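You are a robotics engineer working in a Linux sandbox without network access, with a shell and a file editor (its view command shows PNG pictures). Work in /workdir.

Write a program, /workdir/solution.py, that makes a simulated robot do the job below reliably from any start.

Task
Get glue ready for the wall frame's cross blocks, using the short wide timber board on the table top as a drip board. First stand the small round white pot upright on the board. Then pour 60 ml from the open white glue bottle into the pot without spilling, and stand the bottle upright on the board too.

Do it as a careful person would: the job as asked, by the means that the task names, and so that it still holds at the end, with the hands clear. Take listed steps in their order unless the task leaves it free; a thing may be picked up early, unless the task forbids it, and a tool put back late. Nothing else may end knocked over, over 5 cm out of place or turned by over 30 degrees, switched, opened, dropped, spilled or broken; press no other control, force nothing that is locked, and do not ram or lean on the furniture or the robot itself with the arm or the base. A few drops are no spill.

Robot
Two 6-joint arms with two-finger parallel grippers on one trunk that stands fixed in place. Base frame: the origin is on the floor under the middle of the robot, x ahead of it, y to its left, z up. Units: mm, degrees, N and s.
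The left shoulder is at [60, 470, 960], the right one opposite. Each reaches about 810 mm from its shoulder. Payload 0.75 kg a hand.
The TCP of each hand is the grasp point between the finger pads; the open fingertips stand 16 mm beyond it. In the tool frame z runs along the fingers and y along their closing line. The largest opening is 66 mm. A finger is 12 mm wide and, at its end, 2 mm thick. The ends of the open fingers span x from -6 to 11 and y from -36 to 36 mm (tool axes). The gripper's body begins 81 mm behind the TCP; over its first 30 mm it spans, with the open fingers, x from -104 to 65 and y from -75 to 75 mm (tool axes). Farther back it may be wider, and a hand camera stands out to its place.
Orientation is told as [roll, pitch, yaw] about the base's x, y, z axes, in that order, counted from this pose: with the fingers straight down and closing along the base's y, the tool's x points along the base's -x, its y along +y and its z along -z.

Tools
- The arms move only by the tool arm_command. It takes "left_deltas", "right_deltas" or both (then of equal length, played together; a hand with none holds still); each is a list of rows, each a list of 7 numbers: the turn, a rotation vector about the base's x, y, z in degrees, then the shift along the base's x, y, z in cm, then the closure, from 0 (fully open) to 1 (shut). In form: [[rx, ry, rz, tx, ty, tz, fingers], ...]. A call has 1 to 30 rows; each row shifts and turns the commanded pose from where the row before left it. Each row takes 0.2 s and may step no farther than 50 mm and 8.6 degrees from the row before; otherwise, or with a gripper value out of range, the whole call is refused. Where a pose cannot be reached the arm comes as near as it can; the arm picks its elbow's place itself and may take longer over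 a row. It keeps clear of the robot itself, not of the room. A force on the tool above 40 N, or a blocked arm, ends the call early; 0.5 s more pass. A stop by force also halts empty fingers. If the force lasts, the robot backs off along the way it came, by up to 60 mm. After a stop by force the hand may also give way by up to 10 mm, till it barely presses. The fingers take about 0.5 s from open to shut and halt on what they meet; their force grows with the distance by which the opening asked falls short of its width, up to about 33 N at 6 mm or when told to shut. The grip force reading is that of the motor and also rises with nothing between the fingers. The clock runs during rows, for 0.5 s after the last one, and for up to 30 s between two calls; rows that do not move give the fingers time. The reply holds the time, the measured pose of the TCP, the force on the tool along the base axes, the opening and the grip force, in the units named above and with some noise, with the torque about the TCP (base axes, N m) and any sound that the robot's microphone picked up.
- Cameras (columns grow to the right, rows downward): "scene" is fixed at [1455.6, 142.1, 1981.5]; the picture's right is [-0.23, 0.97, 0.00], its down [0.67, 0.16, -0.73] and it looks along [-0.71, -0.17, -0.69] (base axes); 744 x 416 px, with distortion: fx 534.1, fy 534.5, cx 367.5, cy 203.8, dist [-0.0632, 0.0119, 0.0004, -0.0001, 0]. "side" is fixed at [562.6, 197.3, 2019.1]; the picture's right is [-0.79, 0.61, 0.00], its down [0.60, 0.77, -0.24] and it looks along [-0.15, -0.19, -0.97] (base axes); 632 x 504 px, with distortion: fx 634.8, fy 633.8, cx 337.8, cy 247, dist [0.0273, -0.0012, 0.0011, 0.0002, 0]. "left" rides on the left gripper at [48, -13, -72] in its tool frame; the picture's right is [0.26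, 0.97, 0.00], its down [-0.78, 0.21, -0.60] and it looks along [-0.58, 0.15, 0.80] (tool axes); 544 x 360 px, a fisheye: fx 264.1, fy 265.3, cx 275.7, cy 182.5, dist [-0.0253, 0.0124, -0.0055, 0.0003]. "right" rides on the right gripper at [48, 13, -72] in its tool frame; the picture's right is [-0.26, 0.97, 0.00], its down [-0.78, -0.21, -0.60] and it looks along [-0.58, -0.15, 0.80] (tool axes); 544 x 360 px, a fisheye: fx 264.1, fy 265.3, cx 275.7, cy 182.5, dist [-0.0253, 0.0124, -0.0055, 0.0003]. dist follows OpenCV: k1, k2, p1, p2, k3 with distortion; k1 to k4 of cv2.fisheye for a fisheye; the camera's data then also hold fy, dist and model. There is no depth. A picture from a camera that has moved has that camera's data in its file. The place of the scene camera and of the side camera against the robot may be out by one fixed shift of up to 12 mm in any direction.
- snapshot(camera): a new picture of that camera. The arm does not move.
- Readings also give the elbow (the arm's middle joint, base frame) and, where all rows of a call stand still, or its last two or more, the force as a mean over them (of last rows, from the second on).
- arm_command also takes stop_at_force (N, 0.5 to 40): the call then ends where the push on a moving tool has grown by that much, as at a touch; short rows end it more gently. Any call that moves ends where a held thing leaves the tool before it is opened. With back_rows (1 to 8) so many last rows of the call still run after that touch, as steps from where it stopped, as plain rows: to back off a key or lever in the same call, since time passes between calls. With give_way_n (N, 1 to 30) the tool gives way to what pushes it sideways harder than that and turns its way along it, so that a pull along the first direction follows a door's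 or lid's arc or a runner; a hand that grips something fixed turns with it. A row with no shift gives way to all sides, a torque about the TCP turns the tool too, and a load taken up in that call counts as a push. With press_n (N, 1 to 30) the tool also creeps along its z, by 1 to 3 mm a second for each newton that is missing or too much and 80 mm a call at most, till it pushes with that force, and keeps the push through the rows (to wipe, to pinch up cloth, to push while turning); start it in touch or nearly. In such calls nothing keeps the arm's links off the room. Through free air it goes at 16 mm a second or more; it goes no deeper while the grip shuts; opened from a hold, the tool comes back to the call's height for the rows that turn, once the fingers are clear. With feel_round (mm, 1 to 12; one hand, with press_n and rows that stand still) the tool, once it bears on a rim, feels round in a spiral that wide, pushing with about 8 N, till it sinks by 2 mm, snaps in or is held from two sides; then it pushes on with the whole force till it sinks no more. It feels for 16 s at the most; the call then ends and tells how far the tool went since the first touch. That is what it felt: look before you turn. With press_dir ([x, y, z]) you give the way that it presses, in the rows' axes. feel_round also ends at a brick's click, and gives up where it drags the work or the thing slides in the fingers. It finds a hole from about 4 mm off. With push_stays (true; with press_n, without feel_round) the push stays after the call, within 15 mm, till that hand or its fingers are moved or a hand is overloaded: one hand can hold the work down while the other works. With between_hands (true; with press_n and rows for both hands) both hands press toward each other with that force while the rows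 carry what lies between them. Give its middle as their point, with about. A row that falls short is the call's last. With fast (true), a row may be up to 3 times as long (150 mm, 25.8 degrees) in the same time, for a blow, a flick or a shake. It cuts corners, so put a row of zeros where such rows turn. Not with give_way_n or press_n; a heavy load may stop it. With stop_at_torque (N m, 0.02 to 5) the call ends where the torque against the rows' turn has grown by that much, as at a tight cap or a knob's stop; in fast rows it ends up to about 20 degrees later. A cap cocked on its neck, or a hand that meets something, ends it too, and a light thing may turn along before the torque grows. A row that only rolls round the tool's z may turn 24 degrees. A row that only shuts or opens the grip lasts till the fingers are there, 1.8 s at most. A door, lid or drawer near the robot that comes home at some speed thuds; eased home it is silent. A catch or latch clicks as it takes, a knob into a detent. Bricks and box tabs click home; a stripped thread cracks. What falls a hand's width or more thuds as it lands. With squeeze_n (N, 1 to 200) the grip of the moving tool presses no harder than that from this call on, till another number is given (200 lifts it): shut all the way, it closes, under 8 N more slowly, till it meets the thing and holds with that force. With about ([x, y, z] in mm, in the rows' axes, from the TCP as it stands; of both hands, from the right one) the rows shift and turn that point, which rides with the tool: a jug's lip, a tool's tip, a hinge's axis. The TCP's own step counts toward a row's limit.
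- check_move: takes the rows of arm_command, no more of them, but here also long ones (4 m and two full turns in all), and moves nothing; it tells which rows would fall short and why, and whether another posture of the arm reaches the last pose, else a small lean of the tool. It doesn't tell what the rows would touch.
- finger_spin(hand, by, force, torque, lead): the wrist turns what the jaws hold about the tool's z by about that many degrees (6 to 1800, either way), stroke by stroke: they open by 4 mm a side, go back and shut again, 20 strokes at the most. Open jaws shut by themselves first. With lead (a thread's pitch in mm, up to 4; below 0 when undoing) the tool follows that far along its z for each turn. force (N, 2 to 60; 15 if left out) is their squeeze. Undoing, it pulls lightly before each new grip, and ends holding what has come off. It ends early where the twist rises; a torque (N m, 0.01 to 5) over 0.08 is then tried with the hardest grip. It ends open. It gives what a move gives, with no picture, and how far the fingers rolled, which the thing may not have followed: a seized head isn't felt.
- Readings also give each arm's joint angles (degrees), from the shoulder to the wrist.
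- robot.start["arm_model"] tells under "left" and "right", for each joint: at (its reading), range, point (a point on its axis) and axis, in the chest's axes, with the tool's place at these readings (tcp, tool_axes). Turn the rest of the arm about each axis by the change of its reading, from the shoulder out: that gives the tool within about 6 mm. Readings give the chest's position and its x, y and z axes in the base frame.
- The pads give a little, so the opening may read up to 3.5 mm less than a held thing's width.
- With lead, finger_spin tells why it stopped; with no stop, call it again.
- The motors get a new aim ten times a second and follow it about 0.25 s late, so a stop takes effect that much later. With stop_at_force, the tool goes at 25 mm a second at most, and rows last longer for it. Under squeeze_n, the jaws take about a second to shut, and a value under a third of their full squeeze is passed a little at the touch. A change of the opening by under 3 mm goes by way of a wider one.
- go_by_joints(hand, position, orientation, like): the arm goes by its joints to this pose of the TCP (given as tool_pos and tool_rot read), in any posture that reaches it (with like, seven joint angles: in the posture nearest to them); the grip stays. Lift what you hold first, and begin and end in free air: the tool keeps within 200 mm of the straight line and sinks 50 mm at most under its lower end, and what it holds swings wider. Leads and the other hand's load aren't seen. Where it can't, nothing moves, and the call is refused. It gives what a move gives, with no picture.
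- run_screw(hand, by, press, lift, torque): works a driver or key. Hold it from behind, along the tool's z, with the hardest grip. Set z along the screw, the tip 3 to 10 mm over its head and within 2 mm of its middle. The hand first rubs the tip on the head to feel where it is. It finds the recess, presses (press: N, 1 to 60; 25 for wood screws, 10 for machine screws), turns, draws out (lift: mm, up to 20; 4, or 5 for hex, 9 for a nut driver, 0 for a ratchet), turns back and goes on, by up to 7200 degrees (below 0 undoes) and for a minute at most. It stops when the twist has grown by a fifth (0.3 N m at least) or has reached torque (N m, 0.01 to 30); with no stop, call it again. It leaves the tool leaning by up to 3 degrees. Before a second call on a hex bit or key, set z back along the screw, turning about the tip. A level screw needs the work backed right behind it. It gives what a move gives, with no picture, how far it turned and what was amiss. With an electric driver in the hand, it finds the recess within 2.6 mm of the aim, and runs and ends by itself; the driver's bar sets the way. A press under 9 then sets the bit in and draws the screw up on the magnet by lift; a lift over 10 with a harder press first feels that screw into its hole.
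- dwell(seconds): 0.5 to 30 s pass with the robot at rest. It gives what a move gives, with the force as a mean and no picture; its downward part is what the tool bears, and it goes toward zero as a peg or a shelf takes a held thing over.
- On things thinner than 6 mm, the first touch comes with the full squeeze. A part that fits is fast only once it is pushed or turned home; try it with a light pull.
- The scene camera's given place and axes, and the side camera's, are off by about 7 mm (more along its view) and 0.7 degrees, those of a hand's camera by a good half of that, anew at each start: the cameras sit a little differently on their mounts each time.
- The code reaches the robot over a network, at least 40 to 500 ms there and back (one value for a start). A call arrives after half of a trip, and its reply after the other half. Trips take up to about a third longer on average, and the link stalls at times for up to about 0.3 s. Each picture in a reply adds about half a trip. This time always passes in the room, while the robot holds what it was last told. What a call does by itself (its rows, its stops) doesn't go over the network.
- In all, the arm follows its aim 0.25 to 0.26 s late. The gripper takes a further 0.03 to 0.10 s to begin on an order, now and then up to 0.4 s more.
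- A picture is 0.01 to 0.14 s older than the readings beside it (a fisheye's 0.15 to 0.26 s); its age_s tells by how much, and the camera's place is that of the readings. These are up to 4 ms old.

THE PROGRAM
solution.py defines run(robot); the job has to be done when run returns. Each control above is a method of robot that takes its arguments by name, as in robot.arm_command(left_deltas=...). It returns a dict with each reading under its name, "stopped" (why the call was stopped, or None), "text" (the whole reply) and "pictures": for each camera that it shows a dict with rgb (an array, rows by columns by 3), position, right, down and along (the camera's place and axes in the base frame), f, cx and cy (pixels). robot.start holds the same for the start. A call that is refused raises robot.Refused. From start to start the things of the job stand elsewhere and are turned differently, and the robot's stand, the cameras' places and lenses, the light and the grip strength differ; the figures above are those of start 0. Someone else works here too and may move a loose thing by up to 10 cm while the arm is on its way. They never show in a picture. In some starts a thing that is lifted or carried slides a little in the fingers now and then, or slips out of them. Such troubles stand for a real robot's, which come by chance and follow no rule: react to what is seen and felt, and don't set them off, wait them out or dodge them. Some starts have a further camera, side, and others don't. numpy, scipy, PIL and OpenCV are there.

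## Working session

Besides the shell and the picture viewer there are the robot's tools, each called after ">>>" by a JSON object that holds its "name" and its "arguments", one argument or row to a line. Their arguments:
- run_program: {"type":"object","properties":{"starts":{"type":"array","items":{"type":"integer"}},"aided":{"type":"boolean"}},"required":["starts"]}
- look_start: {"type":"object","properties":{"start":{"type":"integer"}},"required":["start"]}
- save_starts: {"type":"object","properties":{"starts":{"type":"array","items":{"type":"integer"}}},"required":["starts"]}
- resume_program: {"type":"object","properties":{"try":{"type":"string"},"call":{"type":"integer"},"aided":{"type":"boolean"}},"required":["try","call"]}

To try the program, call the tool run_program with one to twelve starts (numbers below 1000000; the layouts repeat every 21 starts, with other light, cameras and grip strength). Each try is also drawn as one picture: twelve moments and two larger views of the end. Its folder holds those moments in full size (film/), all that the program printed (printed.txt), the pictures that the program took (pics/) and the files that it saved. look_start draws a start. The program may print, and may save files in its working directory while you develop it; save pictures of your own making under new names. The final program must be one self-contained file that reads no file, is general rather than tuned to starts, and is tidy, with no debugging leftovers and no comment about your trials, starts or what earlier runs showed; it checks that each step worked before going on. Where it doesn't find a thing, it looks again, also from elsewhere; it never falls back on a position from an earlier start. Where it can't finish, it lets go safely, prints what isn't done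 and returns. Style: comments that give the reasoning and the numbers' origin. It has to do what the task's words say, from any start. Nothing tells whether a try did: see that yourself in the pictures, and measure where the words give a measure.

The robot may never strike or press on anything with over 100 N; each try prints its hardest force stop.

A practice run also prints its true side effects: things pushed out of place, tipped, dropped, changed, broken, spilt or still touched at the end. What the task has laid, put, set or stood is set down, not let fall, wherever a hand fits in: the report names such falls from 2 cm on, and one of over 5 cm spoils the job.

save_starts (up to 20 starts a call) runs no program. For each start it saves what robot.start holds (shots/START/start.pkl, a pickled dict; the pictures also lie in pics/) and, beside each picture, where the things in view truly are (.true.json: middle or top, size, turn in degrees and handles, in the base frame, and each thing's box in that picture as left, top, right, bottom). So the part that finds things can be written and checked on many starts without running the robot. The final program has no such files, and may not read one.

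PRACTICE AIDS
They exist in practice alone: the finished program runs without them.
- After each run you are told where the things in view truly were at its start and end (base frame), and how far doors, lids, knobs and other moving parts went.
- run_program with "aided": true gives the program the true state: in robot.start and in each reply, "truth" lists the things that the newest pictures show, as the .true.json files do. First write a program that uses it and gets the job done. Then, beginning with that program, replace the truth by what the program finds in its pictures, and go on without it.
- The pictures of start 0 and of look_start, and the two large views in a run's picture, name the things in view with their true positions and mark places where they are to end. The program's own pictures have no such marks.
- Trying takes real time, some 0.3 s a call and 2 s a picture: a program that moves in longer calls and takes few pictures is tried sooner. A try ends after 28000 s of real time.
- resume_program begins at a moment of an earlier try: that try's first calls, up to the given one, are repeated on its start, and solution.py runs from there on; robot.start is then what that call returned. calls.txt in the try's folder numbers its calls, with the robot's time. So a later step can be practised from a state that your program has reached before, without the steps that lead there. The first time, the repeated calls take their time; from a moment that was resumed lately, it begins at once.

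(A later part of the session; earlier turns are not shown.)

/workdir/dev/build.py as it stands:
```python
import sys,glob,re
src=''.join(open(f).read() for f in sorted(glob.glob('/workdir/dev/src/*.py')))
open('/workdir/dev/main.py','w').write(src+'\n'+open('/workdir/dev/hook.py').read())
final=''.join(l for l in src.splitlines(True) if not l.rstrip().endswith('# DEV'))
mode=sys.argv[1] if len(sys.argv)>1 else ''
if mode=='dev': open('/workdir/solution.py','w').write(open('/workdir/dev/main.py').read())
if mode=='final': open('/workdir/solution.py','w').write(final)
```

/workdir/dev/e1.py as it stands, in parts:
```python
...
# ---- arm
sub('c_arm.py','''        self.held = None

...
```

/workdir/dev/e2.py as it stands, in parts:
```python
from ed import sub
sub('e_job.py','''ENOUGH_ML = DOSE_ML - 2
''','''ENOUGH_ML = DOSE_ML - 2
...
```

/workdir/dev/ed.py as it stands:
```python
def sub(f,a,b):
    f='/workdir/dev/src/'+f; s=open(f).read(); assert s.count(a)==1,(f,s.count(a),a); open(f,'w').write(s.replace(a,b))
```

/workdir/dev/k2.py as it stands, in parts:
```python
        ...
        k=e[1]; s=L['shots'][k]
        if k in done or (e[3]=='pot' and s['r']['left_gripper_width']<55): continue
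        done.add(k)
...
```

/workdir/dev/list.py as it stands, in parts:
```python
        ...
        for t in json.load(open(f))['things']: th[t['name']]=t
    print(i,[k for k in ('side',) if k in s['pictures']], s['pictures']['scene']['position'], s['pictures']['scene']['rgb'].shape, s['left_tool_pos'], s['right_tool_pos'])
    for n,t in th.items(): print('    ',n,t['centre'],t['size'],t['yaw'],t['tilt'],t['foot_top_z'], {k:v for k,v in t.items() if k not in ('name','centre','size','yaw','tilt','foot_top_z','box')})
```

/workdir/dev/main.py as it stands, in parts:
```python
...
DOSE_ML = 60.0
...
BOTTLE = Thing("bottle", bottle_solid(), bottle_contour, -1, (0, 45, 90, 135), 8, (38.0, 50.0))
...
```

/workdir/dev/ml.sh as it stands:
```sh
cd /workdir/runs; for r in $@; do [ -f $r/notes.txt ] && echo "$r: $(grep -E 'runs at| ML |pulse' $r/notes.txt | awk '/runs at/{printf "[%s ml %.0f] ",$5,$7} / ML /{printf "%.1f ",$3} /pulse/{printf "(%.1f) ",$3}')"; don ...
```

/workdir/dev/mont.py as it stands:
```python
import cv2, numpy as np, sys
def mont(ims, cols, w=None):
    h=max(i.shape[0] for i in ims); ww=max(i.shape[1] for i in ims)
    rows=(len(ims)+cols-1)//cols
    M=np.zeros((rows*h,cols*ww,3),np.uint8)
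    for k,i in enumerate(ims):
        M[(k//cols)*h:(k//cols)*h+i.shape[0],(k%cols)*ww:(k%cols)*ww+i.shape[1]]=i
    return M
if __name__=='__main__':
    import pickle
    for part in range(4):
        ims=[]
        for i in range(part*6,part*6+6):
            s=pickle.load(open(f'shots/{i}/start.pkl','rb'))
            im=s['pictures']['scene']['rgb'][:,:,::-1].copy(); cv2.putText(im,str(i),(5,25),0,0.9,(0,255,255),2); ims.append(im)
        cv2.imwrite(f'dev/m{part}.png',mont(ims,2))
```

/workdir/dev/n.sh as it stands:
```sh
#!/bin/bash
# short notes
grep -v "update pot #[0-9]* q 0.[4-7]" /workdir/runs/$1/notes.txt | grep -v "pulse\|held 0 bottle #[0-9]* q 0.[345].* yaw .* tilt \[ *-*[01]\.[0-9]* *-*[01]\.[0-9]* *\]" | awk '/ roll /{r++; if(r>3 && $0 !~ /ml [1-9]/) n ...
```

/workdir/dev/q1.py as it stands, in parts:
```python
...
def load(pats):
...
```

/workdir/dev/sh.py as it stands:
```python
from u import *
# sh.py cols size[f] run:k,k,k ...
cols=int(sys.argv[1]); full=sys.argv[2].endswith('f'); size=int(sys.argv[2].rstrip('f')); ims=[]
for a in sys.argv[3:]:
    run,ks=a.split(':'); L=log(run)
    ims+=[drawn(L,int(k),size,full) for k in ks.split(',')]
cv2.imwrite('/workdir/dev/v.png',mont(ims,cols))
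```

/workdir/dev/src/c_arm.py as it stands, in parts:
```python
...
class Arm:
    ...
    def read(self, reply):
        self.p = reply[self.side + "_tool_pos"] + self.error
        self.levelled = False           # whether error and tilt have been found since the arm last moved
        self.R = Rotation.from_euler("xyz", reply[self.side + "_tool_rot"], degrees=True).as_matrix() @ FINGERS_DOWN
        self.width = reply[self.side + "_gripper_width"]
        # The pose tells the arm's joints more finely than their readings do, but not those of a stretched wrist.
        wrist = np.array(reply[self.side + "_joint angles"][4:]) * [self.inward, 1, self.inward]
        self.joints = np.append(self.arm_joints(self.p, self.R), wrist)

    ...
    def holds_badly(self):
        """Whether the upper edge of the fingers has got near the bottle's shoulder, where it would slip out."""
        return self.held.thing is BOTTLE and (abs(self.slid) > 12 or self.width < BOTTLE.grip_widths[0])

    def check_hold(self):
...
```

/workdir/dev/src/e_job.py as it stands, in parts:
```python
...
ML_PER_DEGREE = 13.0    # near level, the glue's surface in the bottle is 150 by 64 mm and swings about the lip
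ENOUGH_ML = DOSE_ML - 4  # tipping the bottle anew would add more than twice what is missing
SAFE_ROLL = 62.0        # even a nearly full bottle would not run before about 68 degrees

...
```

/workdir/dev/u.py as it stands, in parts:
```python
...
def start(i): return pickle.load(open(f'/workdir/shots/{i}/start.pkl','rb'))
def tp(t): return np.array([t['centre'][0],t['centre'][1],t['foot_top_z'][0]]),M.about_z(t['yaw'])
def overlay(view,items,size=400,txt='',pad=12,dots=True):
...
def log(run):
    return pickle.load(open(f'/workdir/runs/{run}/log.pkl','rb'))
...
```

>>> {"name": "run_program", "arguments": {
  "starts": [224,225,226,227,228,229,230,231,232,233,234,235],
  "aided": true
}}

```text
start 224: the program ran to its end; ended at 273 s after 161 calls; force stops 0; side effects: none; picture: runs/047_start224/film.png
truly, at the start (base frame, mm): glue pot middle [519.0, -400.0, 923.0], turned -55.0 degrees; dusty timber offcut middle [620.0, -62.0, 919.0], turned 93.0 degrees; glue bottle middle [621.0, 264.0, 984.0], turned 5.0 degrees
truly, at the end (base frame, mm): glue pot middle [605.0, -53.0, 961.0], turned -56.0 degrees; dusty timber offcut middle [620.0, -62.0, 919.0], turned 93.0 degrees; glue bottle middle [635.0, 21.0, 1022.0], turned -28.0 degrees
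truly, parts that move: clamp screw turns from 0 (shut) to 5400 (open) degrees: 0 at the start, 0 to 0 on the way, 0 at the end; clamp pad slides from 0 (shut) to 60 (open) mm: 0 at the start, 0 to 0 on the way, 0 at the end
Done: pot and bottle stand on the board, with 62 ml of glue in the pot.

start 225: the program ran to its end; ended at 252 s after 161 calls; force stops 0; side effects: none; picture: runs/047_start225/film.png
truly, at the start (base frame, mm): glue pot middle [523.0, -407.0, 923.0], turned 57.0 degrees; dusty timber offcut middle [595.0, -114.0, 919.0], turned 155.0 degrees; glue bottle middle [521.0, 188.0, 984.0], turned -11.0 degrees
truly, at the end (base frame, mm): glue pot middle [578.0, -91.0, 961.0], turned 85.0 degrees; dusty timber offcut middle [595.0, -114.0, 919.0], turned 155.0 degrees; glue bottle middle [493.0, -100.0, 1022.0], turned -34.0 degrees
truly, parts that move: clamp screw turns from 0 (shut) to 5400 (open) degrees: 0 at the start, 0 to 0 on the way, 0 at the end; clamp pad slides from 0 (shut) to 60 (open) mm: 0 at the start, 0 to 0 on the way, 0 at the end
Done: pot and bottle stand on the board, with 60 ml of glue in the pot.

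start 226: the program ran to its end; ended at 221 s after 162 calls; force stops 0; side effects: none; picture: runs/047_start226/film.png
truly, at the start (base frame, mm): glue pot middle [502.0, -164.0, 923.0], turned -110.0 degrees; dusty timber offcut middle [552.0, 77.0, 919.0], turned -92.0 degrees; glue bottle middle [532.0, 445.0, 984.0], turned 56.0 degrees
truly, at the end (base frame, mm): glue pot middle [543.0, 14.0, 961.0], turned -72.0 degrees; dusty timber offcut middle [552.0, 77.0, 919.0], turned -92.0 degrees; glue bottle middle [565.0, 124.0, 1022.0], turned -14.0 degrees
Done: pot and bottle stand on the board, with 60 ml of glue in the pot.

start 227: the program ran to its end; ended at 207 s after 135 calls; force stops 0; side effects: none; picture: runs/047_start227/film.png
truly, at the start (base frame, mm): glue pot middle [651.0, -305.0, 923.0], turned 30.0 degrees; dusty timber offcut middle [561.0, -66.0, 919.0], turned 175.0 degrees; glue bottle middle [589.0, 314.0, 984.0], turned -172.0 degrees
truly, at the end (base frame, mm): glue pot middle [579.0, -77.0, 961.0], turned 67.0 degrees; dusty timber offcut middle [561.0, -66.0, 919.0], turned 175.0 degrees; glue bottle middle [475.0, -75.0, 1022.0], turned 146.0 degrees
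truly, parts that move: clamp screw turns from 0 (shut) to 5400 (open) degrees: 0 at the start, 0 to 0 on the way, 0 at the end; clamp pad slides from 0 (shut) to 60 (open) mm: 0 at the start, 0 to 0 on the way, 0 at the end
Done: pot and bottle stand on the board, with 59 ml of glue in the pot.

start 228: the program ran to its end; ended at 224 s after 159 calls; force stops 0; side effects: none; picture: runs/047_start228/film.png
truly, at the start (base frame, mm): glue pot middle [519.0, -379.0, 923.0], turned -30.0 degrees; dusty timber offcut middle [519.0, -163.0, 919.0], turned 91.0 degrees; glue bottle middle [593.0, 222.0, 984.0], turned 107.0 degrees
truly, at the end (base frame, mm): glue pot middle [507.0, -147.0, 961.0], turned -10.0 degrees; dusty timber offcut middle [519.0, -163.0, 919.0], turned 91.0 degrees; glue bottle middle [543.0, -73.0, 1022.0], turned 150.0 degrees
truly, parts that move: clamp screw turns from 0 (shut) to 5400 (open) degrees: 0 at the start, 0 to 0 on the way, 0 at the end; clamp pad slides from 0 (shut) to 60 (open) mm: 0 at the start, 0 to 0 on the way, 0 at the end
Done: pot and bottle stand on the board, with 59 ml of glue in the pot.

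start 229: the program ran to its end; ended at 256 s after 176 calls; force stops 0; side effects: none; picture: runs/047_start229/film.png
truly, at the start (base frame, mm): glue pot middle [618.0, -230.0, 923.0], turned -2.0 degrees; dusty timber offcut middle [590.0, 118.0, 919.0], turned -90.0 degrees; glue bottle middle [648.0, 389.0, 984.0], turned -30.0 degrees
truly, at the end (base frame, mm): glue pot middle [571.0, 24.0, 961.0], turned 29.0 degrees; dusty timber offcut middle [590.0, 118.0, 919.0], turned -90.0 degrees; glue bottle middle [599.0, 135.0, 1022.0], turned -14.0 degrees
truly, parts that move: clamp screw turns from 0 (shut) to 5400 (open) degrees: 0 at the start, 0 to 0 on the way, 0 at the end; clamp pad slides from 0 (shut) to 60 (open) mm: 0 at the start, 0 to 0 on the way, 0 at the end
Done: pot and bottle stand on the board, with 60 ml of glue in the pot.

start 230: the program ran to its end; ended at 219 s after 161 calls; force stops 0; side effects: none; picture: runs/047_start230/film.png
truly, at the start (base frame, mm): glue pot middle [586.0, -166.0, 923.0], turned 166.0 degrees; dusty timber offcut middle [624.0, 96.0, 919.0], turned -162.0 degrees; glue bottle middle [616.0, 274.0, 984.0], turned 138.0 degrees
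truly, at the end (base frame, mm): glue pot middle [546.0, 55.0, 961.0], turned 167.0 degrees; dusty timber offcut middle [624.0, 96.0, 919.0], turned -162.0 degrees; glue bottle middle [652.0, 111.0, 1022.0], turned 162.0 degrees
truly, parts that move: clamp screw turns from 0 (shut) to 5400 (open) degrees: 0 at the start, 0 to 0 on the way, 0 at the end; clamp pad slides from 0 (shut) to 60 (open) mm: 0 at the start, 0 to 0 on the way, 0 at the end
Done: pot and bottle stand on the board, with 59 ml of glue in the pot.

start 231: the program ran to its end; ended at 287 s after 169 calls; force stops 0; side effects: none; picture: runs/047_start231/film.png
truly, at the start (base frame, mm): glue pot middle [571.0, -217.0, 923.0], turned -109.0 degrees; dusty timber offcut middle [592.0, 133.0, 919.0], turned 16.0 degrees; glue bottle middle [527.0, 301.0, 984.0], turned 109.0 degrees
truly, at the end (base frame, mm): glue pot middle [508.0, 102.0, 961.0], turned -96.0 degrees; dusty timber offcut middle [592.0, 133.0, 919.0], turned 16.0 degrees; glue bottle middle [644.0, 141.0, 1022.0], turned 168.0 degrees
truly, parts that move: clamp screw turns from 0 (shut) to 5400 (open) degrees: 0 at the start, 0 to 0 on the way, 0 at the end; clamp pad slides from 0 (shut) to 60 (open) mm: 0 at the start, 0 to 0 on the way, 0 at the end
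Done: pot and bottle stand on the board, with 60 ml of glue in the pot.

start 232: the program ran to its end; ended at 260 s after 166 calls; force stops 0; side effects: none; picture: runs/047_start232/film.png
truly, at the start (base frame, mm): glue pot middle [628.0, -324.0, 923.0], turned 37.0 degrees; dusty timber offcut middle [568.0, -49.0, 919.0], turned -20.0 degrees; glue bottle middle [527.0, 220.0, 984.0], turned -114.0 degrees
truly, at the end (base frame, mm): glue pot middle [588.0, -59.0, 961.0], turned 36.0 degrees; dusty timber offcut middle [568.0, -49.0, 919.0], turned -20.0 degrees; glue bottle middle [486.0, -37.0, 1022.0], turned -48.0 degrees
truly, parts that move: clamp screw turns from 0 (shut) to 5400 (open) degrees: 0 at the start, 0 to 0 on the way, 0 at the end; clamp pad slides from 0 (shut) to 60 (open) mm: 0 at the start, 0 to 0 on the way, 0 at the end
Done: pot and bottle stand on the board, with 59 ml of glue in the pot.

start 233: the program ran to its end; ended at 273 s after 167 calls; force stops 0; side effects: none; picture: runs/047_start233/film.png
truly, at the start (base frame, mm): glue pot middle [588.0, -177.0, 923.0], turned -85.0 degrees; dusty timber offcut middle [527.0, 65.0, 919.0], turned 98.0 degrees; glue bottle middle [593.0, 402.0, 984.0], turned -72.0 degrees
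truly, at the end (base frame, mm): glue pot middle [527.0, 23.0, 961.0], turned -90.0 degrees; dusty timber offcut middle [527.0, 65.0, 919.0], turned 98.0 degrees; glue bottle middle [522.0, 133.0, 1022.0], turned -18.0 degrees
truly, parts that move: clamp screw turns from 0 (shut) to 5400 (open) degrees: 0 at the start, 0 to 0 on the way, 0 at the end; clamp pad slides from 0 (shut) to 60 (open) mm: 0 at the start, 0 to 0 on the way, 0 at the end
Done: pot and bottle stand on the board, with 59 ml of glue in the pot.

start 234: the program ran to its end; ended at 238 s after 162 calls; force stops 0; side effects: none; picture: runs/047_start234/film.png
truly, at the start (base frame, mm): glue pot middle [535.0, -322.0, 923.0], turned -22.0 degrees; dusty timber offcut middle [556.0, -82.0, 919.0], turned 1.0 degrees; glue bottle middle [591.0, 192.0, 984.0], turned -28.0 degrees
truly, at the end (base frame, mm): glue pot middle [576.0, -99.0, 961.0], turned 0.0 degrees; dusty timber offcut middle [556.0, -82.0, 919.0], turned 1.0 degrees; glue bottle middle [472.0, -97.0, 1022.0], turned -37.0 degrees
truly, parts that move: clamp screw turns from 0 (shut) to 5400 (open) degrees: 0 at the start, 0 to 0 on the way, 0 at the end; clamp pad slides from 0 (shut) to 60 (open) mm: 0 at the start, 0 to 0 on the way, 0 at the end
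Done: pot and bottle stand on the board, with 59 ml of glue in the pot.

start 235: the program ran to its end; ended at 306 s after 202 calls; force stops 0; side effects: none; picture: runs/047_start235/film.png
truly, at the start (base frame, mm): glue pot middle [595.0, -335.0, 923.0], turned -48.0 degrees; dusty timber offcut middle [595.0, 101.0, 919.0], turned -163.0 degrees; glue bottle middle [615.0, 271.0, 984.0], turned -170.0 degrees
truly, at the end (base frame, mm): glue pot middle [526.0, 76.0, 961.0], turned -24.0 degrees; dusty timber offcut middle [595.0, 101.0, 919.0], turned -163.0 degrees; glue bottle middle [660.0, 127.0, 1022.0], turned 139.0 degrees
truly, parts that move: clamp screw turns from 0 (shut) to 5400 (open) degrees: 0 at the start, 0 to 0 on the way, 0 at the end; clamp pad slides from 0 (shut) to 60 (open) mm: 0 at the start, 0 to 0 on the way, 0 at the end
Trouble: the pot is not where it was.
Done: pot and bottle stand on the board, with 60 ml of glue in the pot.
```

```bash
cd /workdir/dev; grep -B6 -A3 "touch at 6[78]" ../runs/046_start213/notes.txt | cut -c1-200; df -h /workdir | tail -1
```

```text
[140] collar -3.0 0.0 0.71
[143] collar 65.0 -5.0 0.17
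[154] inspect [0.72, 0.72] pot #23 q 0.5 err [ 7.  -1.3  4.7] yaw  tilt [ 0.8 -0.6]
[154] aim [3.9 0.3 4.4]
[154] collar 71.0 -1.0 0.55
[154] TROUBLE the bottle has slid in the fingers
[158] touch at 67.9 6.31 [-0.1 -0.  -0.6  0.4  0.5 -0.2]
[180] located board [-1.8 -4.4  0. ] [0.54, 0.54, 0.53, 0.53]
[180] located pot [-3.4 -4.1  0. ] [0.78, 0.77, 0.91, 0.9]
[180] located bottle [-6.2 -1.3  0. ] [0.33, 0.31, 0.31, 0.35]
/dev/vda        252G  5.6G   76G   7% /
```

```bash
cd /workdir/dev; python3 - <<'EOF'
from u import *
L=log('046_start213'); ims=[]
for k,s in enumerate(L['shots']):
    t=s['r']['time']
    if 138<t<156 and s['cam']=='left':
        im=cv2.imdecode(s['pic']['rgb'],1)[:,:,::-1].copy(); b=s['truth']['glue bottle']
        cv2.putText(im,'%d t=%.0f w=%.1f z=%.0f foot=%.0f tilt=%s'%(k,t,s['r']['left_gripper_width'],s['r']['left_tool_pos'][2],b['foot_top_z'][0],b['tilt']),(3,20),0,0.6,(0,255,255),2); ims.append(im)
cv2.imwrite('v.png',mont(ims,3))
for e in L['trace']:
    if e[0]=='play' and 138<e[6]['time']<163: print(e[6]['time'],e[1],e[6]['left_gripper_width'],e[6]['left_finger_force'],e[6]['left_tool_pos'])
EOF
grep -n "grip_widths" src/b_vision.py; grep -n "^BOTTLE\b\|^POT\b" -A2 src/b_vision.py
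```

```text
138.3 left 65.8 0.1 [591.2, 178.3, 980.1]
139.3 left 65.8 0.0 [590.8, 178.9, 987.5]
140.5 left 41.0 22.9 [590.6, 179.3, 987.9]
142.7 left 41.2 0.0 [590.3, 180.0, 1054.7]
145.2 right 20.7 22.8 [590.6, 179.8, 1056.2]
151.9 right 20.1 23.0 [590.5, 180.0, 1058.1]
152.7 right 20.1 23.0 [590.5, 180.0, 1058.3]
154.3 right 20.1 23.0 [590.5, 180.0, 1058.6]
156.4 left 20.1 22.5 [589.5, 180.0, 1056.8]
157.4 left 20.1 22.9 [591.9, 180.1, 1056.8]
158.5 left 20.1 22.9 [590.7, 178.2, 1056.6]
159.3 left 20.1 23.1 [590.9, 178.2, 1056.7]
160.7 left 66.0 0.1 [591.6, 178.5, 1052.6]
162.9 left 66.0 0.2 [526.4, 217.7, 1059.3]
178:# grip_widths: what the opening reads with the thing in the fingers.
179:Thing = namedtuple("Thing", "name solid contour hue yaws pitch grip_widths")
180:POT = Thing("pot", pot_solid(), pot_contour, -1, (0,), 8, (1.0, 12.0))
181:BOTTLE = Thing("bottle", bottle_solid(), bottle_contour, -1, (0, 45, 90, 135), 8, (38.0, 50.0))
182-TIPPED_BOTTLE = BOTTLE._replace(contour=tipped_bottle_contour)
183-BOARD = Thing("board", board_solid(), board_contour, 1, tuple(range(0, 180, 10)), 16, None)
```

View /workdir/dev/v.png

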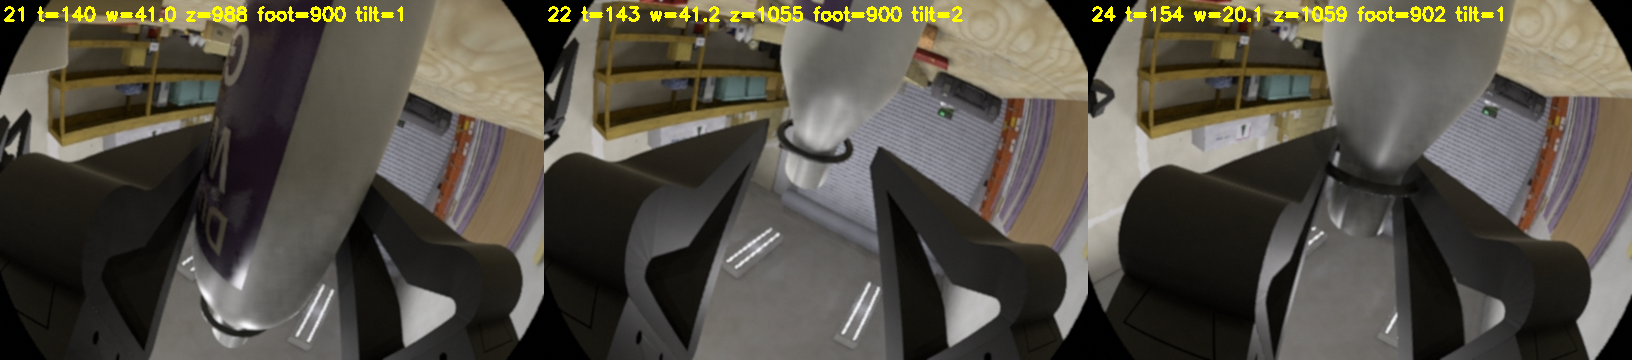

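```bash
cd /workdir/dev; cat > l3.py <<'EOF'
from u import *
for f in sorted(glob.glob('../runs/0[234]*/log.pkl')):
    try: L=pickle.load(open(f,'rb'))
    except Exception as e: continue
    low=[];F={'left':[],'right':[]}
    for e in L['trace']:
        if e[0]!='play' or len(e)<8 or not e[7]: continue
        s,r=e[1],e[6]; F[s].append(r[s+'_finger_force'])
    for e in L['trace']:
        if e[0]!='play' or len(e)<8 or not e[7]: continue
        s,r=e[1],e[6]
        if r[s+'_finger_force']<0.8*np.median(F[s]): low.append((s[0],r['time'],r[s+'_finger_force'],r[s+'_gripper_width']))
    tr=[str(e[2][1]) for e in L['trace'] if e[0]=='note' and e[2][0]=='TROUBLE' and 'sli' in str(e[2][1])]
    print(f.split('/')[2],[round(float(np.median(v))) if v else None for v in F.values()],low[:6] or '',tr or '')
EOF
python3 l3.py
```

```text
020_start13 [29, 29]  
020_start14 [33, 33]  
020_start15 [26, 26]  
020_start2 [32, 33]  
020_start6 [33, 33]  
020_start9 [18, 21]  
021_start12 [33, 33]  
021_start15 [26, 26]  
021_start18 [21, 21]  
021_start19 [30, 33]  
021_start20 [33, 33]  
021_start3 [29, 29]  ['the bottle slipped out of the fingers']
021_start4 [21, 21]  
021_start7 [33, 33]  
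022_start1 [28, 33]  ['the bottle slipped out of the fingers']
022_start15 [26, 26]  
022_start19 [32, 33]  
022_start3 [27, 29]  
023_start10 [25, 25]  ['the bottle has slid in the fingers', 'the bottle has slid in the fingers']
023_start8 [22, 22]  ['the bottle has slid in the fingers', 'the bottle has slid in the fingers']
024_start10 [25, 25]  ['the bottle has slid in the fingers', 'the bottle has slid in the fingers']
024_start11 [24, 24]  ['the bottle has slid in the fingers']
024_start16 [33, 33]  ['the bottle has slid in the fingers']
024_start17 [33, 33]  ['the bottle has slid in the fingers']
025_start1 [29, 33]  
025_start10 [25, 25]  ['the bottle has slid in the fingers']
025_start11 [24, 24]  
025_start15 [26, 26]  
025_start3 [29, 29]  
025_start6 [33, 33]  
026_start10 [25, 25]  
026_start43 [31, 33]  
026_start45 [20, 22]  
026_start48 [31, 31]  
026_start53 [28, 33]  
026_start57 [28, 29]  
027_start10 [25, 25]  ['the bottle has slid in the fingers']
027_start42 [33, 33]  
027_start44 [22, 22]  
027_start46 [32, 33]  
027_start47 [30, 30]  
027_start57 [29, 29]  
028_start42 [33, 33]  
028_start46 [32, 33]  
028_start49 [33, 33]  
028_start50 [29, 29]  
028_start51 [None, 24]  
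028_start52 [28, 30]  
028_start54 [22, 22]  ['the bottle has slid in the fingers']
028_start55 [27, 27]  
030_start51 [24, 24]  
030_start56 [27, 29]  
030_start58 [33, 33]  
030_start59 [22, 23]  ['the bottle has slid in the fingers', 'the bottle has slid in the fingers', 'the bottle has slid in the fingers']
030_start60 [22, 22]  
030_start61 [25, 25]  
030_start62 [32, 33]  
035_start133 [32, 33]  
037_start135 [27, 27]  
040_start135 [None, None]  
041_start135 [26, 27]  
043_start135 [27, 27]  
044_start133 [32, 33]  
044_start51 [24, 24]  
045_start200 [32, 33]  
045_start201 [29, 33]  
045_start202 [30, 30]  
045_start203 [22, 22]  
045_start204 [33, 33]  
045_start205 [33, 33]  
045_start206 [21, 22]  
045_start207 [24, 26]  
045_start208 [22, 22]  
045_start209 [33, 33]  
045_start210 [21, 21]  
045_start211 [22, 22]  
046_start212 [30, 33]  
046_start213 [23, 23] [('l', 142.7, 0.0, 41.2)] ['the bottle has slid in the fingers']
046_start214 [32, 33]  
046_start215 [31, 31]  
046_start216 [33, 33]  
046_start217 [25, 25]  
046_start218 [27, 30]  
046_start219 [30, 33]  
046_start220 [22, 22]  
046_start221 [33, 33]  
046_start222 [28, 28]  
046_start223 [30, 30]  
047_start224 [33, 33]  
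047_start225 [32, 33]  
047_start226 [33, 33]  
047_start227 [33, 33]  
047_start228 [26, 26]  
047_start229 [32, 33]  
047_start230 [23, 23]  
047_start231 [32, 33]  
047_start232 [33, 33]  
047_start233 [33, 33]  
047_start234 [23, 23]  
047_start235 [33, 33]  
```

```bash
cd /workdir/dev && python3 - <<'EOF'
from ed import sub
sub('c_arm.py','''        self.width = reply[self.side + "_gripper_width"]
''','''        self.width, self.squeeze = reply[self.side + "_gripper_width"], reply[self.side + "_finger_force"]
''')
sub('c_arm.py','''        """Whether the upper edge of the fingers has got near the bottle's shoulder, where it would slip out."""
        return self.held.thing is BOTTLE and (abs(self.slid) > 12 or self.width < BOTTLE.grip_widths[0])
''','''        """Whether the fingers have got near the bottle's shoulder, where it would slip out, or have lost their hold."""
        loose = self.width < BOTTLE.grip_widths[0] or self.squeeze < 8      # a sound grip reads 18 to 33 N
        return self.held.thing is BOTTLE and (abs(self.slid) > 12 or loose)
''')
sub('e_job.py','''ENOUGH_ML = DOSE_ML - 4  # tipping the bottle anew would add more than twice what is missing
''','''ENOUGH_ML = DOSE_ML - 4         # tipping the bottle anew would add more than twice what is missing
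''')
EOF
python3 build.py dev; awk 'length>120' src/*.py | grep -v "# DEV"
```

```text
(no output)
```

>>> {"name": "run_program", "arguments": {
  "starts": [236,237,238,239,240,241,242,243,244,245,246,247],
  "aided": true
}}

```text
start 236: the program ran to its end; ended at 231 s after 163 calls; force stops 0; side effects: none; picture: runs/048_start236/film.png
truly, at the start (base frame, mm): glue pot middle [693.0, -114.0, 923.0], turned -175.0 degrees; dusty timber offcut middle [540.0, 72.0, 919.0], turned -90.0 degrees; glue bottle middle [571.0, 257.0, 984.0], turned -83.0 degrees
truly, at the end (base frame, mm): glue pot middle [537.0, 15.0, 961.0], turned -149.0 degrees; dusty timber offcut middle [540.0, 72.0, 919.0], turned -90.0 degrees; glue bottle middle [546.0, 132.0, 1022.0], turned -16.0 degrees
truly, parts that move: clamp screw turns from 0 (shut) to 5400 (open) degrees: 0 at the start, 0 to 0 on the way, 0 at the end; clamp pad slides from 0 (shut) to 60 (open) mm: 0 at the start, 0 to 0 on the way, 0 at the end
Done: pot and bottle stand on the board, with 59 ml of glue in the pot.

start 237: the program ran to its end; ended at 233 s after 167 calls; force stops 0; side effects: none; picture: runs/048_start237/film.png
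truly, at the start (base frame, mm): glue pot middle [536.0, -396.0, 923.0], turned 151.0 degrees; dusty timber offcut middle [463.0, -222.0, 919.0], turned 3.0 degrees; glue bottle middle [523.0, 10.0, 984.0], turned 130.0 degrees; paint brush middle [685.0, -393.0, 907.0], turned -55.0 degrees
truly, at the end (base frame, mm): glue pot middle [383.0, -203.0, 961.0], turned 177.0 degrees; dusty timber offcut middle [463.0, -222.0, 919.0], turned 3.0 degrees; glue bottle middle [465.0, -199.0, 1022.0], turned 108.0 degrees
truly, parts that move: clamp screw turns from 0 (shut) to 5400 (open) degrees: 0 at the start, 0 to 0 on the way, 0 at the end; clamp pad slides from 0 (shut) to 60 (open) mm: 0 at the start, 0 to 0 on the way, 0 at the end
Done: pot and bottle stand on the board, with 59 ml of glue in the pot.

start 238: the program ran to its end; ended at 313 s after 229 calls; force stops 2, the hardest at 40 N; side effects: none; picture: runs/048_start238/film.png
truly, at the start (base frame, mm): glue pot middle [510.0, -261.0, 923.0], turned 148.0 degrees; dusty timber offcut middle [568.0, -67.0, 919.0], turned -155.0 degrees; glue bottle middle [584.0, 279.0, 984.0], turned -62.0 degrees
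truly, at the end (base frame, mm): glue pot middle [510.0, -88.0, 961.0], turned 167.0 degrees; dusty timber offcut middle [568.0, -67.0, 919.0], turned -155.0 degrees; glue bottle middle [597.0, -29.0, 1022.0], turned -46.0 degrees
truly, parts that move: clamp screw turns from 0 (shut) to 5400 (open) degrees: 0 at the start, 0 to 0 on the way, 0 at the end
Done: pot and bottle stand on the board, with 59 ml of glue in the pot.

start 239: the program ran to its end; ended at 280 s after 173 calls; force stops 0; side effects: none; picture: runs/048_start239/film.png
truly, at the start (base frame, mm): glue pot middle [624.0, -229.0, 923.0], turned -114.0 degrees; dusty timber offcut middle [540.0, -19.0, 919.0], turned -90.0 degrees; glue bottle middle [579.0, 229.0, 984.0], turned 81.0 degrees
truly, at the end (base frame, mm): glue pot middle [535.0, -58.0, 961.0], turned -116.0 degrees; dusty timber offcut middle [540.0, -19.0, 919.0], turned -90.0 degrees; glue bottle middle [555.0, 55.0, 1022.0], turned 156.0 degrees
truly, parts that move: clamp screw turns from 0 (shut) to 5400 (open) degrees: 0 at the start, 0 to 0 on the way, 0 at the end; clamp pad slides from 0 (shut) to 60 (open) mm: 0 at the start, 0 to 0 on the way, 0 at the end
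Done: pot and bottle stand on the board, with 61 ml of glue in the pot.

start 240: the program ran to its end; ended at 356 s after 193 calls; force stops 7, the hardest at 40 N; side effects: none; picture: runs/048_start240/film.png
truly, at the start (base frame, mm): glue pot middle [670.0, -285.0, 923.0], turned -16.0 degrees; dusty timber offcut middle [670.0, -62.0, 919.0], turned 21.0 degrees; glue bottle middle [617.0, 288.0, 984.0], turned -153.0 degrees
truly, at the end (base frame, mm): glue pot middle [580.0, -55.0, 961.0], turned 1.0 degrees; dusty timber offcut middle [670.0, -62.0, 919.0], turned 21.0 degrees; glue bottle middle [675.0, -37.0, 1022.0], turned 135.0 degrees
truly, parts that move: clamp screw turns from 0 (shut) to 5400 (open) degrees: 0 at the start, 0 to 0 on the way, 0 at the end; clamp pad slides from 0 (shut) to 60 (open) mm: 0 at the start, 0 to 0 on the way, 0 at the end
Trouble: the pot is not where it was.
Done: pot and bottle stand on the board, with 60 ml of glue in the pot.

start 241: the program ran to its end; ended at 302 s after 173 calls; force stops 0; side effects: none; picture: runs/048_start241/film.png
truly, at the start (base frame, mm): glue pot middle [599.0, -259.0, 923.0], turned -3.0 degrees; dusty timber offcut middle [645.0, 58.0, 919.0], turned -169.0 degrees; glue bottle middle [590.0, 232.0, 984.0], turned 28.0 degrees
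truly, at the end (base frame, mm): glue pot middle [564.0, 23.0, 961.0], turned -12.0 degrees; dusty timber offcut middle [645.0, 58.0, 919.0], turned -169.0 degrees; glue bottle middle [663.0, 71.0, 1022.0], turned -45.0 degrees
truly, parts that move: clamp screw turns from 0 (shut) to 5400 (open) degrees: 0 at the start, 0 to 0 on the way, 0 at the end; clamp pad slides from 0 (shut) to 60 (open) mm: 0 at the start, 0 to 0 on the way, 0 at the end
Done: pot and bottle stand on the board, with 60 ml of glue in the pot.

start 242: the program ran to its end; ended at 254 s after 159 calls; force stops 0; side effects: none; picture: runs/048_start242/film.png
truly, at the start (base frame, mm): glue pot middle [639.0, -244.0, 923.0], turned -89.0 degrees; dusty timber offcut middle [537.0, 76.0, 919.0], turned 89.0 degrees; glue bottle middle [521.0, 363.0, 984.0], turned -38.0 degrees
truly, at the end (base frame, mm): glue pot middle [536.0, 17.0, 961.0], turned -82.0 degrees; dusty timber offcut middle [537.0, 76.0, 919.0], turned 89.0 degrees; glue bottle middle [542.0, 136.0, 1022.0], turned -24.0 degrees
truly, parts that move: clamp screw turns from 0 (shut) to 5400 (open) degrees: 0 at the start, 0 to 0 on the way, 0 at the end; clamp pad slides from 0 (shut) to 60 (open) mm: 0 at the start, 0 to 0 on the way, 0 at the end
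Done: pot and bottle stand on the board, with 63 ml of glue in the pot.

start 243: the program ran to its end; ended at 277 s after 183 calls; force stops 0; side effects: none; picture: runs/048_start243/film.png
truly, at the start (base frame, mm): glue pot middle [580.0, -164.0, 923.0], turned -70.0 degrees; dusty timber offcut middle [509.0, 163.0, 919.0], turned -95.0 degrees; glue bottle middle [673.0, 341.0, 984.0], turned 117.0 degrees
truly, at the end (base frame, mm): glue pot middle [496.0, 97.0, 961.0], turned -61.0 degrees; dusty timber offcut middle [509.0, 163.0, 919.0], turned -95.0 degrees; glue bottle middle [525.0, 210.0, 1022.0], turned 166.0 degrees
truly, parts that move: clamp screw turns from 0 (shut) to 5400 (open) degrees: 0 at the start, 0 to 0 on the way, 0 at the end; clamp pad slides from 0 (shut) to 60 (open) mm: 0 at the start, 0 to 0 on the way, 0 at the end
Trouble: the pot is not where it was.
Done: pot and bottle stand on the board, with 59 ml of glue in the pot.

start 244: the program ran to its end; ended at 266 s after 166 calls; force stops 0; side effects: none; picture: runs/048_start244/film.png
truly, at the start (base frame, mm): glue pot middle [503.0, -254.0, 923.0], turned 56.0 degrees; dusty timber offcut middle [584.0, -85.0, 919.0], turned -169.0 degrees; glue bottle middle [662.0, 256.0, 984.0], turned 147.0 degrees
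truly, at the end (base frame, mm): glue pot middle [515.0, -91.0, 961.0], turned 51.0 degrees; dusty timber offcut middle [584.0, -85.0, 919.0], turned -169.0 degrees; glue bottle middle [610.0, -60.0, 1022.0], turned 122.0 degrees
truly, parts that move: clamp screw turns from 0 (shut) to 5400 (open) degrees: 0 at the start, 0 to 0 on the way, 0 at the end
Done: pot and bottle stand on the board, with 59 ml of glue in the pot.

start 245: the program ran to its end; ended at 214 s after 153 calls; force stops 0; side effects: none; picture: runs/048_start245/film.png
truly, at the start (base frame, mm): glue pot middle [519.0, -400.0, 923.0], turned -55.0 degrees; dusty timber offcut middle [620.0, -62.0, 919.0], turned 93.0 degrees; glue bottle middle [621.0, 264.0, 984.0], turned 5.0 degrees
truly, at the end (base frame, mm): glue pot middle [604.0, -54.0, 961.0], turned -58.0 degrees; dusty timber offcut middle [620.0, -62.0, 919.0], turned 93.0 degrees; glue bottle middle [637.0, 25.0, 1022.0], turned -22.0 degrees
truly, parts that move: clamp screw turns from 0 (shut) to 5400 (open) degrees: 0 at the start, 0 to 0 on the way, 0 at the end
Done: pot and bottle stand on the board, with 59 ml of glue in the pot.

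start 246: the program ran to its end; ended at 289 s after 171 calls; force stops 0; side effects: none; picture: runs/048_start246/film.png
truly, at the start (base frame, mm): glue pot middle [523.0, -407.0, 923.0], turned 57.0 degrees; dusty timber offcut middle [595.0, -114.0, 919.0], turned 155.0 degrees; glue bottle middle [521.0, 188.0, 984.0], turned -11.0 degrees
truly, at the end (base frame, mm): glue pot middle [579.0, -89.0, 961.0], turned 87.0 degrees; dusty timber offcut middle [595.0, -114.0, 919.0], turned 155.0 degrees; glue bottle middle [490.0, -102.0, 1022.0], turned -35.0 degrees
truly, parts that move: clamp screw turns from 0 (shut) to 5400 (open) degrees: 0 at the start, 0 to 0 on the way, 0 at the end; clamp pad slides from 0 (shut) to 60 (open) mm: 0 at the start, 0 to 0 on the way, 0 at the end
Done: pot and bottle stand on the board, with 60 ml of glue in the pot.

start 247: the program ran to its end; ended at 255 s after 174 calls; force stops 0; side effects: none; picture: runs/048_start247/film.png
truly, at the start (base frame, mm): glue pot middle [502.0, -164.0, 923.0], turned -110.0 degrees; dusty timber offcut middle [552.0, 77.0, 919.0], turned -92.0 degrees; glue bottle middle [532.0, 445.0, 984.0], turned 56.0 degrees
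truly, at the end (base frame, mm): glue pot middle [544.0, 6.0, 961.0], turned -117.0 degrees; dusty timber offcut middle [552.0, 77.0, 919.0], turned -92.0 degrees; glue bottle middle [564.0, 117.0, 1022.0], turned -15.0 degrees
truly, parts that move: clamp screw turns from 0 (shut) to 5400 (open) degrees: 0 at the start, 0 to 0 on the way, 0 at the end
Done: pot and bottle stand on the board, with 59 ml of glue in the pot.
```

```bash
cd /workdir/dev; ./n.sh 048_start238 150 | tail -42; grep -E "STOP|miss|hop ref|touch|STANDS|TROUBLE|TEXT" ../runs/048_start240/notes.txt | sed 's/the force on the tool.*measured one//' | cut -c1-200; bash ml.sh 048_start238 048_start242
```

```text
[237] ML 56.99 depth 101.02 mouth [ 1.7 -0.   0. ]
[242] collar -4.0 2.0 0.28
[242] held 0,0 bottle #73 q 0.39 err [63.5 64.6 30.8] yaw -2.85 tilt [-0.3 -0.4]
[242] ML 56.46 depth 101.23 mouth [2.1 1.  0. ]
[247] collar -4.0 2.0 0.28
[247] held 0,0 bottle #75 q 0.39 err [63.2 62.8 31.1] yaw -2.71 tilt [0.3 0.2]
[247] ML 58.0 depth 101.5 mouth [1.8 0.1 0. ]
[252] collar 41.0 4.0 0.28
[252] held 0,0 bottle #77 q 0.39 err [62.8 63.1 31. ] yaw -2.48 tilt [0.4 0.9]
[252] ML 59.41 depth 101.6 mouth [2.1 0.6 0. ]
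[263] inspect [0.47, 0.47, 0.47] board #78 q 0.48 err [  8.4 -17.7   2. ] yaw -1.52 tilt [ 5.7 -0.6]
[263] ranged 14.74 0.45
[263] aim [20.4 17.1  1.1]
[263] on board pot #78 q 0.45 err [ 1.   8.1 11.1] yaw  tilt [-0.8  0.4]
[263] collar 67.0 9.0 0.27
[263] held 0,0 bottle #79 q 0.4 err [6.1 6.6 4.4] yaw -4.84 tilt [ 1.4 -0.4]
[263] set_down [ 46.  -61.9 -18.6] lean 2.81 3 slant 1.75 error [ 9.4 24.  -1.5] margin 48.74 stretch 583.82
[270] collar 68.0 10.0 0.27
[270] update board #81 q 0.47 err [ 0.7  7.8 -0.1] yaw -1.54 tilt [ 0. -0.]
[270] ranged 13.54 0.45
[270] held 0,0 bottle #81 q 0.38 err [13.9 25.4  0.6] yaw -1.03 tilt [ 6.8 -3.9]
[270] set_down [-13.1 -23.8   1.4] lean 7.56 3 slant 1.75 error [17.1 39.1 -4.9] margin 48.69 stretch 584.38
[274] collar 68.0 12.0 0.28
[274] update board #83 q 0.47 err [ 1.1  8.4 -0.1] yaw -1.54 tilt [-0.1  0. ]
[274] ranged 13.59 0.46
[274] held 0,0 bottle #83 q 0.4 err [4.7 9.2 5.3] yaw -5.22 tilt [-8.5  4.1]
[274] set_down [14.9 30.8 -4.8] lean 10.31 11 slant 1.75 error [ 8.1 22.3 -2.9] margin 48.74 stretch 583.47
[278] collar 68.0 10.0 0.25
[278] update board #85 q 0.46 err [ 0.9  8.8 -0.2] yaw -1.52 tilt [-0.1 -0. ]
[278] ranged 13.76 0.46
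[278] held 0,0 bottle #85 q 0.38 err [ 5.8 12.2  1.2] yaw -7.07 tilt [-0.9  0.7]
[278] set_down [ 0.4 -2.3 -0.2] lean 2.12 3 slant 1.75 error [ 8.6 25.4 -5. ] margin 48.74 stretch 585.72
[280] STOP left stopped in row 3 (left hand): the force on the tool passed its limit at 40 N (the readings are from after the stop); the commanded pos
[282] STOP left stopped (left hand): the force on the tool passed its limit at 40 N (the readings are from after the stop); the commanded pose is now 
[289] touch at -1.45 6.44 [-0.1 -0.8  0.4 -0.7 -0.1  0.6]
[296] update board #86 q 0.45 err [ 1.   9.7 -0.3] yaw -1.45 tilt [-0.1  0. ]
[296] ranged 13.4 0.46
[296] on board bottle #86 q 0.37 err [ 5.9 15.  -0.3] yaw -8.82 tilt [0.2 0.7]
[296] STANDS bottle spare 10.95 true margin 47.82
[312] located board [-1.9 13.8  0. ] [0.25, 0.25, 0.43, 0.43]
[312] located pot [-1.  14.4  0. ] [0.18, 0.18, 0.81, 0.8]
[312] located bottle [ 0.5 15.3  0. ] [0.44, 0.43, 0.75, 0.75]
[47] TROUBLE the pot is not where it was
[59] STOP right stopped in row 3 (right hand):  [ 698.3 -313.6  977.9] [-35.3, -8.3, -7.8] [12.2 62.1 20.4  6.8 62.7 -5.7]
[60] STOP right stopped in row 3 (right hand):  [ 691.9 -314.1  977.5] [-36.3, -7.6, -9.0] [12.2 60.2 23.8  7.1 62.  -5.7]
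[61] STOP right stopped in row 3 (right hand):  [ 684.2 -315.5  991.9] [-35.2, -8.4, -9.3] [12.2 57.7 25.7  7.  62.7 -5.7]
[63] STOP right stopped in row 2 (right hand):  [ 677.3 -316.5 1000.3] [-31.5, -7.7, -7.7] [12.2 55.3 28.6  7.2 62.5 -5.6]
[119] STOP right stopped in row 5 (right hand):  [ 738.9 -305.5  953.6] [-23.4, -8.2, -6.1] [ 17.9  64.2  23.4 -17.   52.9  32.9]
[121] STOP right stopped in row 2 (right hand):  [ 738.  -305.2  937.3] [-30.3, -11.2, -4.4] [ 18.   63.6  27.7 -17.7  49.4  34.1]
[126] STOP right stopped in row 2 (right hand):  [ 735.8 -308.3  929. ] [-6.6, -2.8, -0.8] [ 17.8  63.3  29.5 -18.3  48.6  34.2]
[159] touch at -8.07 8.86 [-0.  -0.2 -0.   0.3 -0.5 -0.2]
[167] STANDS pot spare 17.81 true margin 53.39
[330] touch at 2.81 7.91 [-0.1 -0.2 -0.1 -0.8 -0.4  0.7]
[338] STANDS bottle spare 15.03 true margin 48.45
048_start238: [85 ml 1] 5.9 (95.8) 32.1 (97.2) 44.4 (98.0) 51.6 (98.3) 52.6 (99.2) 56.1 (99.3) 57.2 (99.0) 56.9 (98.9) 56.6 (99.5) 56.0 (99.9) 56.5 (100.1) 56.6 (100.3) 56.2 (101.0) 56.4 (101.3) 57.0 (100.6) 56.5 (101.8) 58.0 (102.0) 59.4 
048_start242: [86 ml 1] 13.8 (88.2) 38.3 (88.5) 47.4 (89.6) 52.0 (90.0) 54.8 (90.3) 58.3 (90.3) 63.0 
```

```bash
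cd /workdir/dev; python3 sh.py 3 520 048_start238:79,81,83; sed -n '/^def bottle_contour/,/^def tipped/p;/^def fit/,/^def search/p' src/b_vision.py
```

```text
def bottle_contour(eye):
    sight = Sight(eye, UP * MOUTH_Z / 2)
    body, neck = bottle_solid(), np.vstack([oval(NECK_HALF, NECK_Z), oval(NECK_HALF, MOUTH_Z)])
    collar = oval(COLLAR_RADIUS, COLLAR_Z)
    wide, narrow, band = sight.outline(body, 100), sight.outline(neck, 36), sight.outline(collar, 36)
    parts = [(wide, sight.beside(wide[0], np.vstack([neck, collar])), STEP),
             (narrow, sight.beside(narrow[0], np.vstack([body, collar])), STEP),
             (band, band[0] @ (eye * FLAT) > 0, DARK_LINE)]
    if eye[2] > MOUTH_Z + 20:
        parts.append((sight.outline(oval(NECK_HALF - 0.5, MOUTH_Z), 36), slice(None), BRIGHT_LINE))
    return joined(*parts)


def tipped_bottle_contour(eye):
def fit(view, thing, foot, axes, slack, pivot=None, start=None):
    """Fit a thing's contour to the picture, by robust least squares over a shrinking reach.

    The unknowns are its shift (x, y, z), a tilt (about x, y) about the pivot, and a turn about its own axis.
    slack holds their expected sizes, start a first guess of them.
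    """
    pivot = view.pivot if pivot is None else pivot
    slack = np.array(slack, float)
    x = np.zeros(6) if start is None else np.array(start, float)

    def apparent(x):
        tilt = turn([x[3], x[4], 0.0])
        return pivot + tilt @ (foot + x[:3] - pivot), tilt @ axes @ about_z(x[5])

    for reach in (4, 3, 3, 2, 2, 1.5, 1, 1, 1):
        points, uv, normal, kinds = contour_pixels(view, thing, *apparent(x))
        offset, weight = nearest_edges(view, uv, normal, kinds, reach)
        nudged = (apparent(x + dx) for dx in 0.05 * np.eye(6))
        J = np.stack([np.sum((view.project(p + points @ R.T) - uv) * normal, -1) / 0.05 for p, R in nudged], -1)
        step = np.zeros(6)
        for _ in range(4):
            w = weight / (reach**2 + 4 * (offset - J @ step)**2)
            step = np.linalg.solve(J.T @ (J * w[:, None]) + np.diag(slack**-2), J.T @ (w * offset) - x / slack**2)
        x += step
    # A contour that is mostly hidden must not pass on the strength of the little that shows.
    quality = np.sum(weight * np.exp(-0.5 * (offset - J @ step)**2)) / max(view.seen(uv).sum(), 0.6 * len(uv))
    return Fit(foot + x[:3], axes @ about_z(x[5]), turn([x[3], x[4], 0.0]), quality)


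def standing_slack(view):
    """A fixed camera's errors go into the thing's place; a hand is read up to 6 degrees and some mm off."""
    return (25, 25, 10, 4, 4, 25) if view.arm else (15, 15, 0.01, 0.01, 0.01, 25)


def shown(view, found):
    """The pose at which a fitted thing appears in the view."""
    return view.pivot + found.tilt @ (found.foot - view.pivot), found.tilt @ found.axes


def patch_scores(view, thing, feet, axes):
    """How well a patch of the thing's outline and hue stands out (-1 to 1) with its foot at each of feet."""
    eye, middle = (view.eye - feet.mean(0)) @ axes, UP * thing.solid[:, 2].max() / 2
    rim, tangent = Sight(eye, middle).outline(thing.solid, 32)
    out = unit(np.cross(tangent, rim - eye))
    out *= thing.pitch * np.sign(np.sum(out * (rim - middle), -1, keepdims=True))
    uv = view.project(feet[:, None, None] + np.array([rim + out, rim - out, (rim + middle) / 2]) @ axes.T)
    around, *within = np.moveaxis(view.sample(view.smooth, uv), 1, 0)
    steps = [thing.hue * (part - around)[..., 1] for part in within]
    if thing is BOARD:      # a white thing may stand on it
        step = np.where(steps[1] < -0.1, steps[0], np.minimum(*steps)).clip(-0.02)
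    else:                   # against the grey floor a white thing differs in light alone
        step = np.minimum(*[step + 0.2 * np.maximum((part - around)[..., 0], 0) for step, part in zip(steps, within)])
    seen = view.seen(uv).min(1)
    # The things differ from the bench by about 0.2 in hue.
    return np.sum(np.tanh(step / 0.12) * seen, -1) / np.maximum(seen.sum(-1), 0.8 * len(rim))


def track(view, thing, foot, axes, slack, pivot=None, spread=1.0):
    """Fit a thing whose pose is known to about spread times 40 mm, after sliding its contour over the picture."""
    middle = foot + axes[:, 2] * thing.solid[:, 2].max() / 2
    ray = middle - view.eye
    # 15 mm for the place, and 6 degrees for a hand camera's aim. Only from close by does the distance show in the size.
    radius = spread * view.lens["f"] * (15 / norm(ray) + 0.1 if view.arm else 10 / norm(ray) + 0.003)
    slides = np.stack(grid(*[np.arange(-radius, radius, 2.0)] * 2), -1)
    starts = []
    for farther in min(spread, 1) * np.arange(-42, 43, 14) if view.arm else (0.0,):
        shift = farther * unit(ray)
        _, uv, normal, kinds = contour_pixels(view, thing, foot + shift, axes)
        pixels_per_mm = (view.project(middle + shift + np.eye(3)) - view.project(middle + shift)).T
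        strength = view.contrast(uv[::2] + slides[:, None], 1.5 * normal[::2], kinds[::2])
        score = np.mean(strength / (strength + 0.1), 1)
        for _ in range(2):
            slide = slides[score.argmax()]
            starts.append((score.max(), shift + np.linalg.lstsq(pixels_per_mm, slide, rcond=1e-2)[0]))
            score[norm(slides - slide) < 6] = 0
    fits = [fit(view, thing, foot, axes, slack, pivot, np.append(shift, [0, 0, 0]))
            for _, shift in sorted(starts, key=lambda start: -start[0])[:8]]
    return max(fits, key=lambda f: f.quality)


def search(view, thing, centre, span, guesses=()):
```

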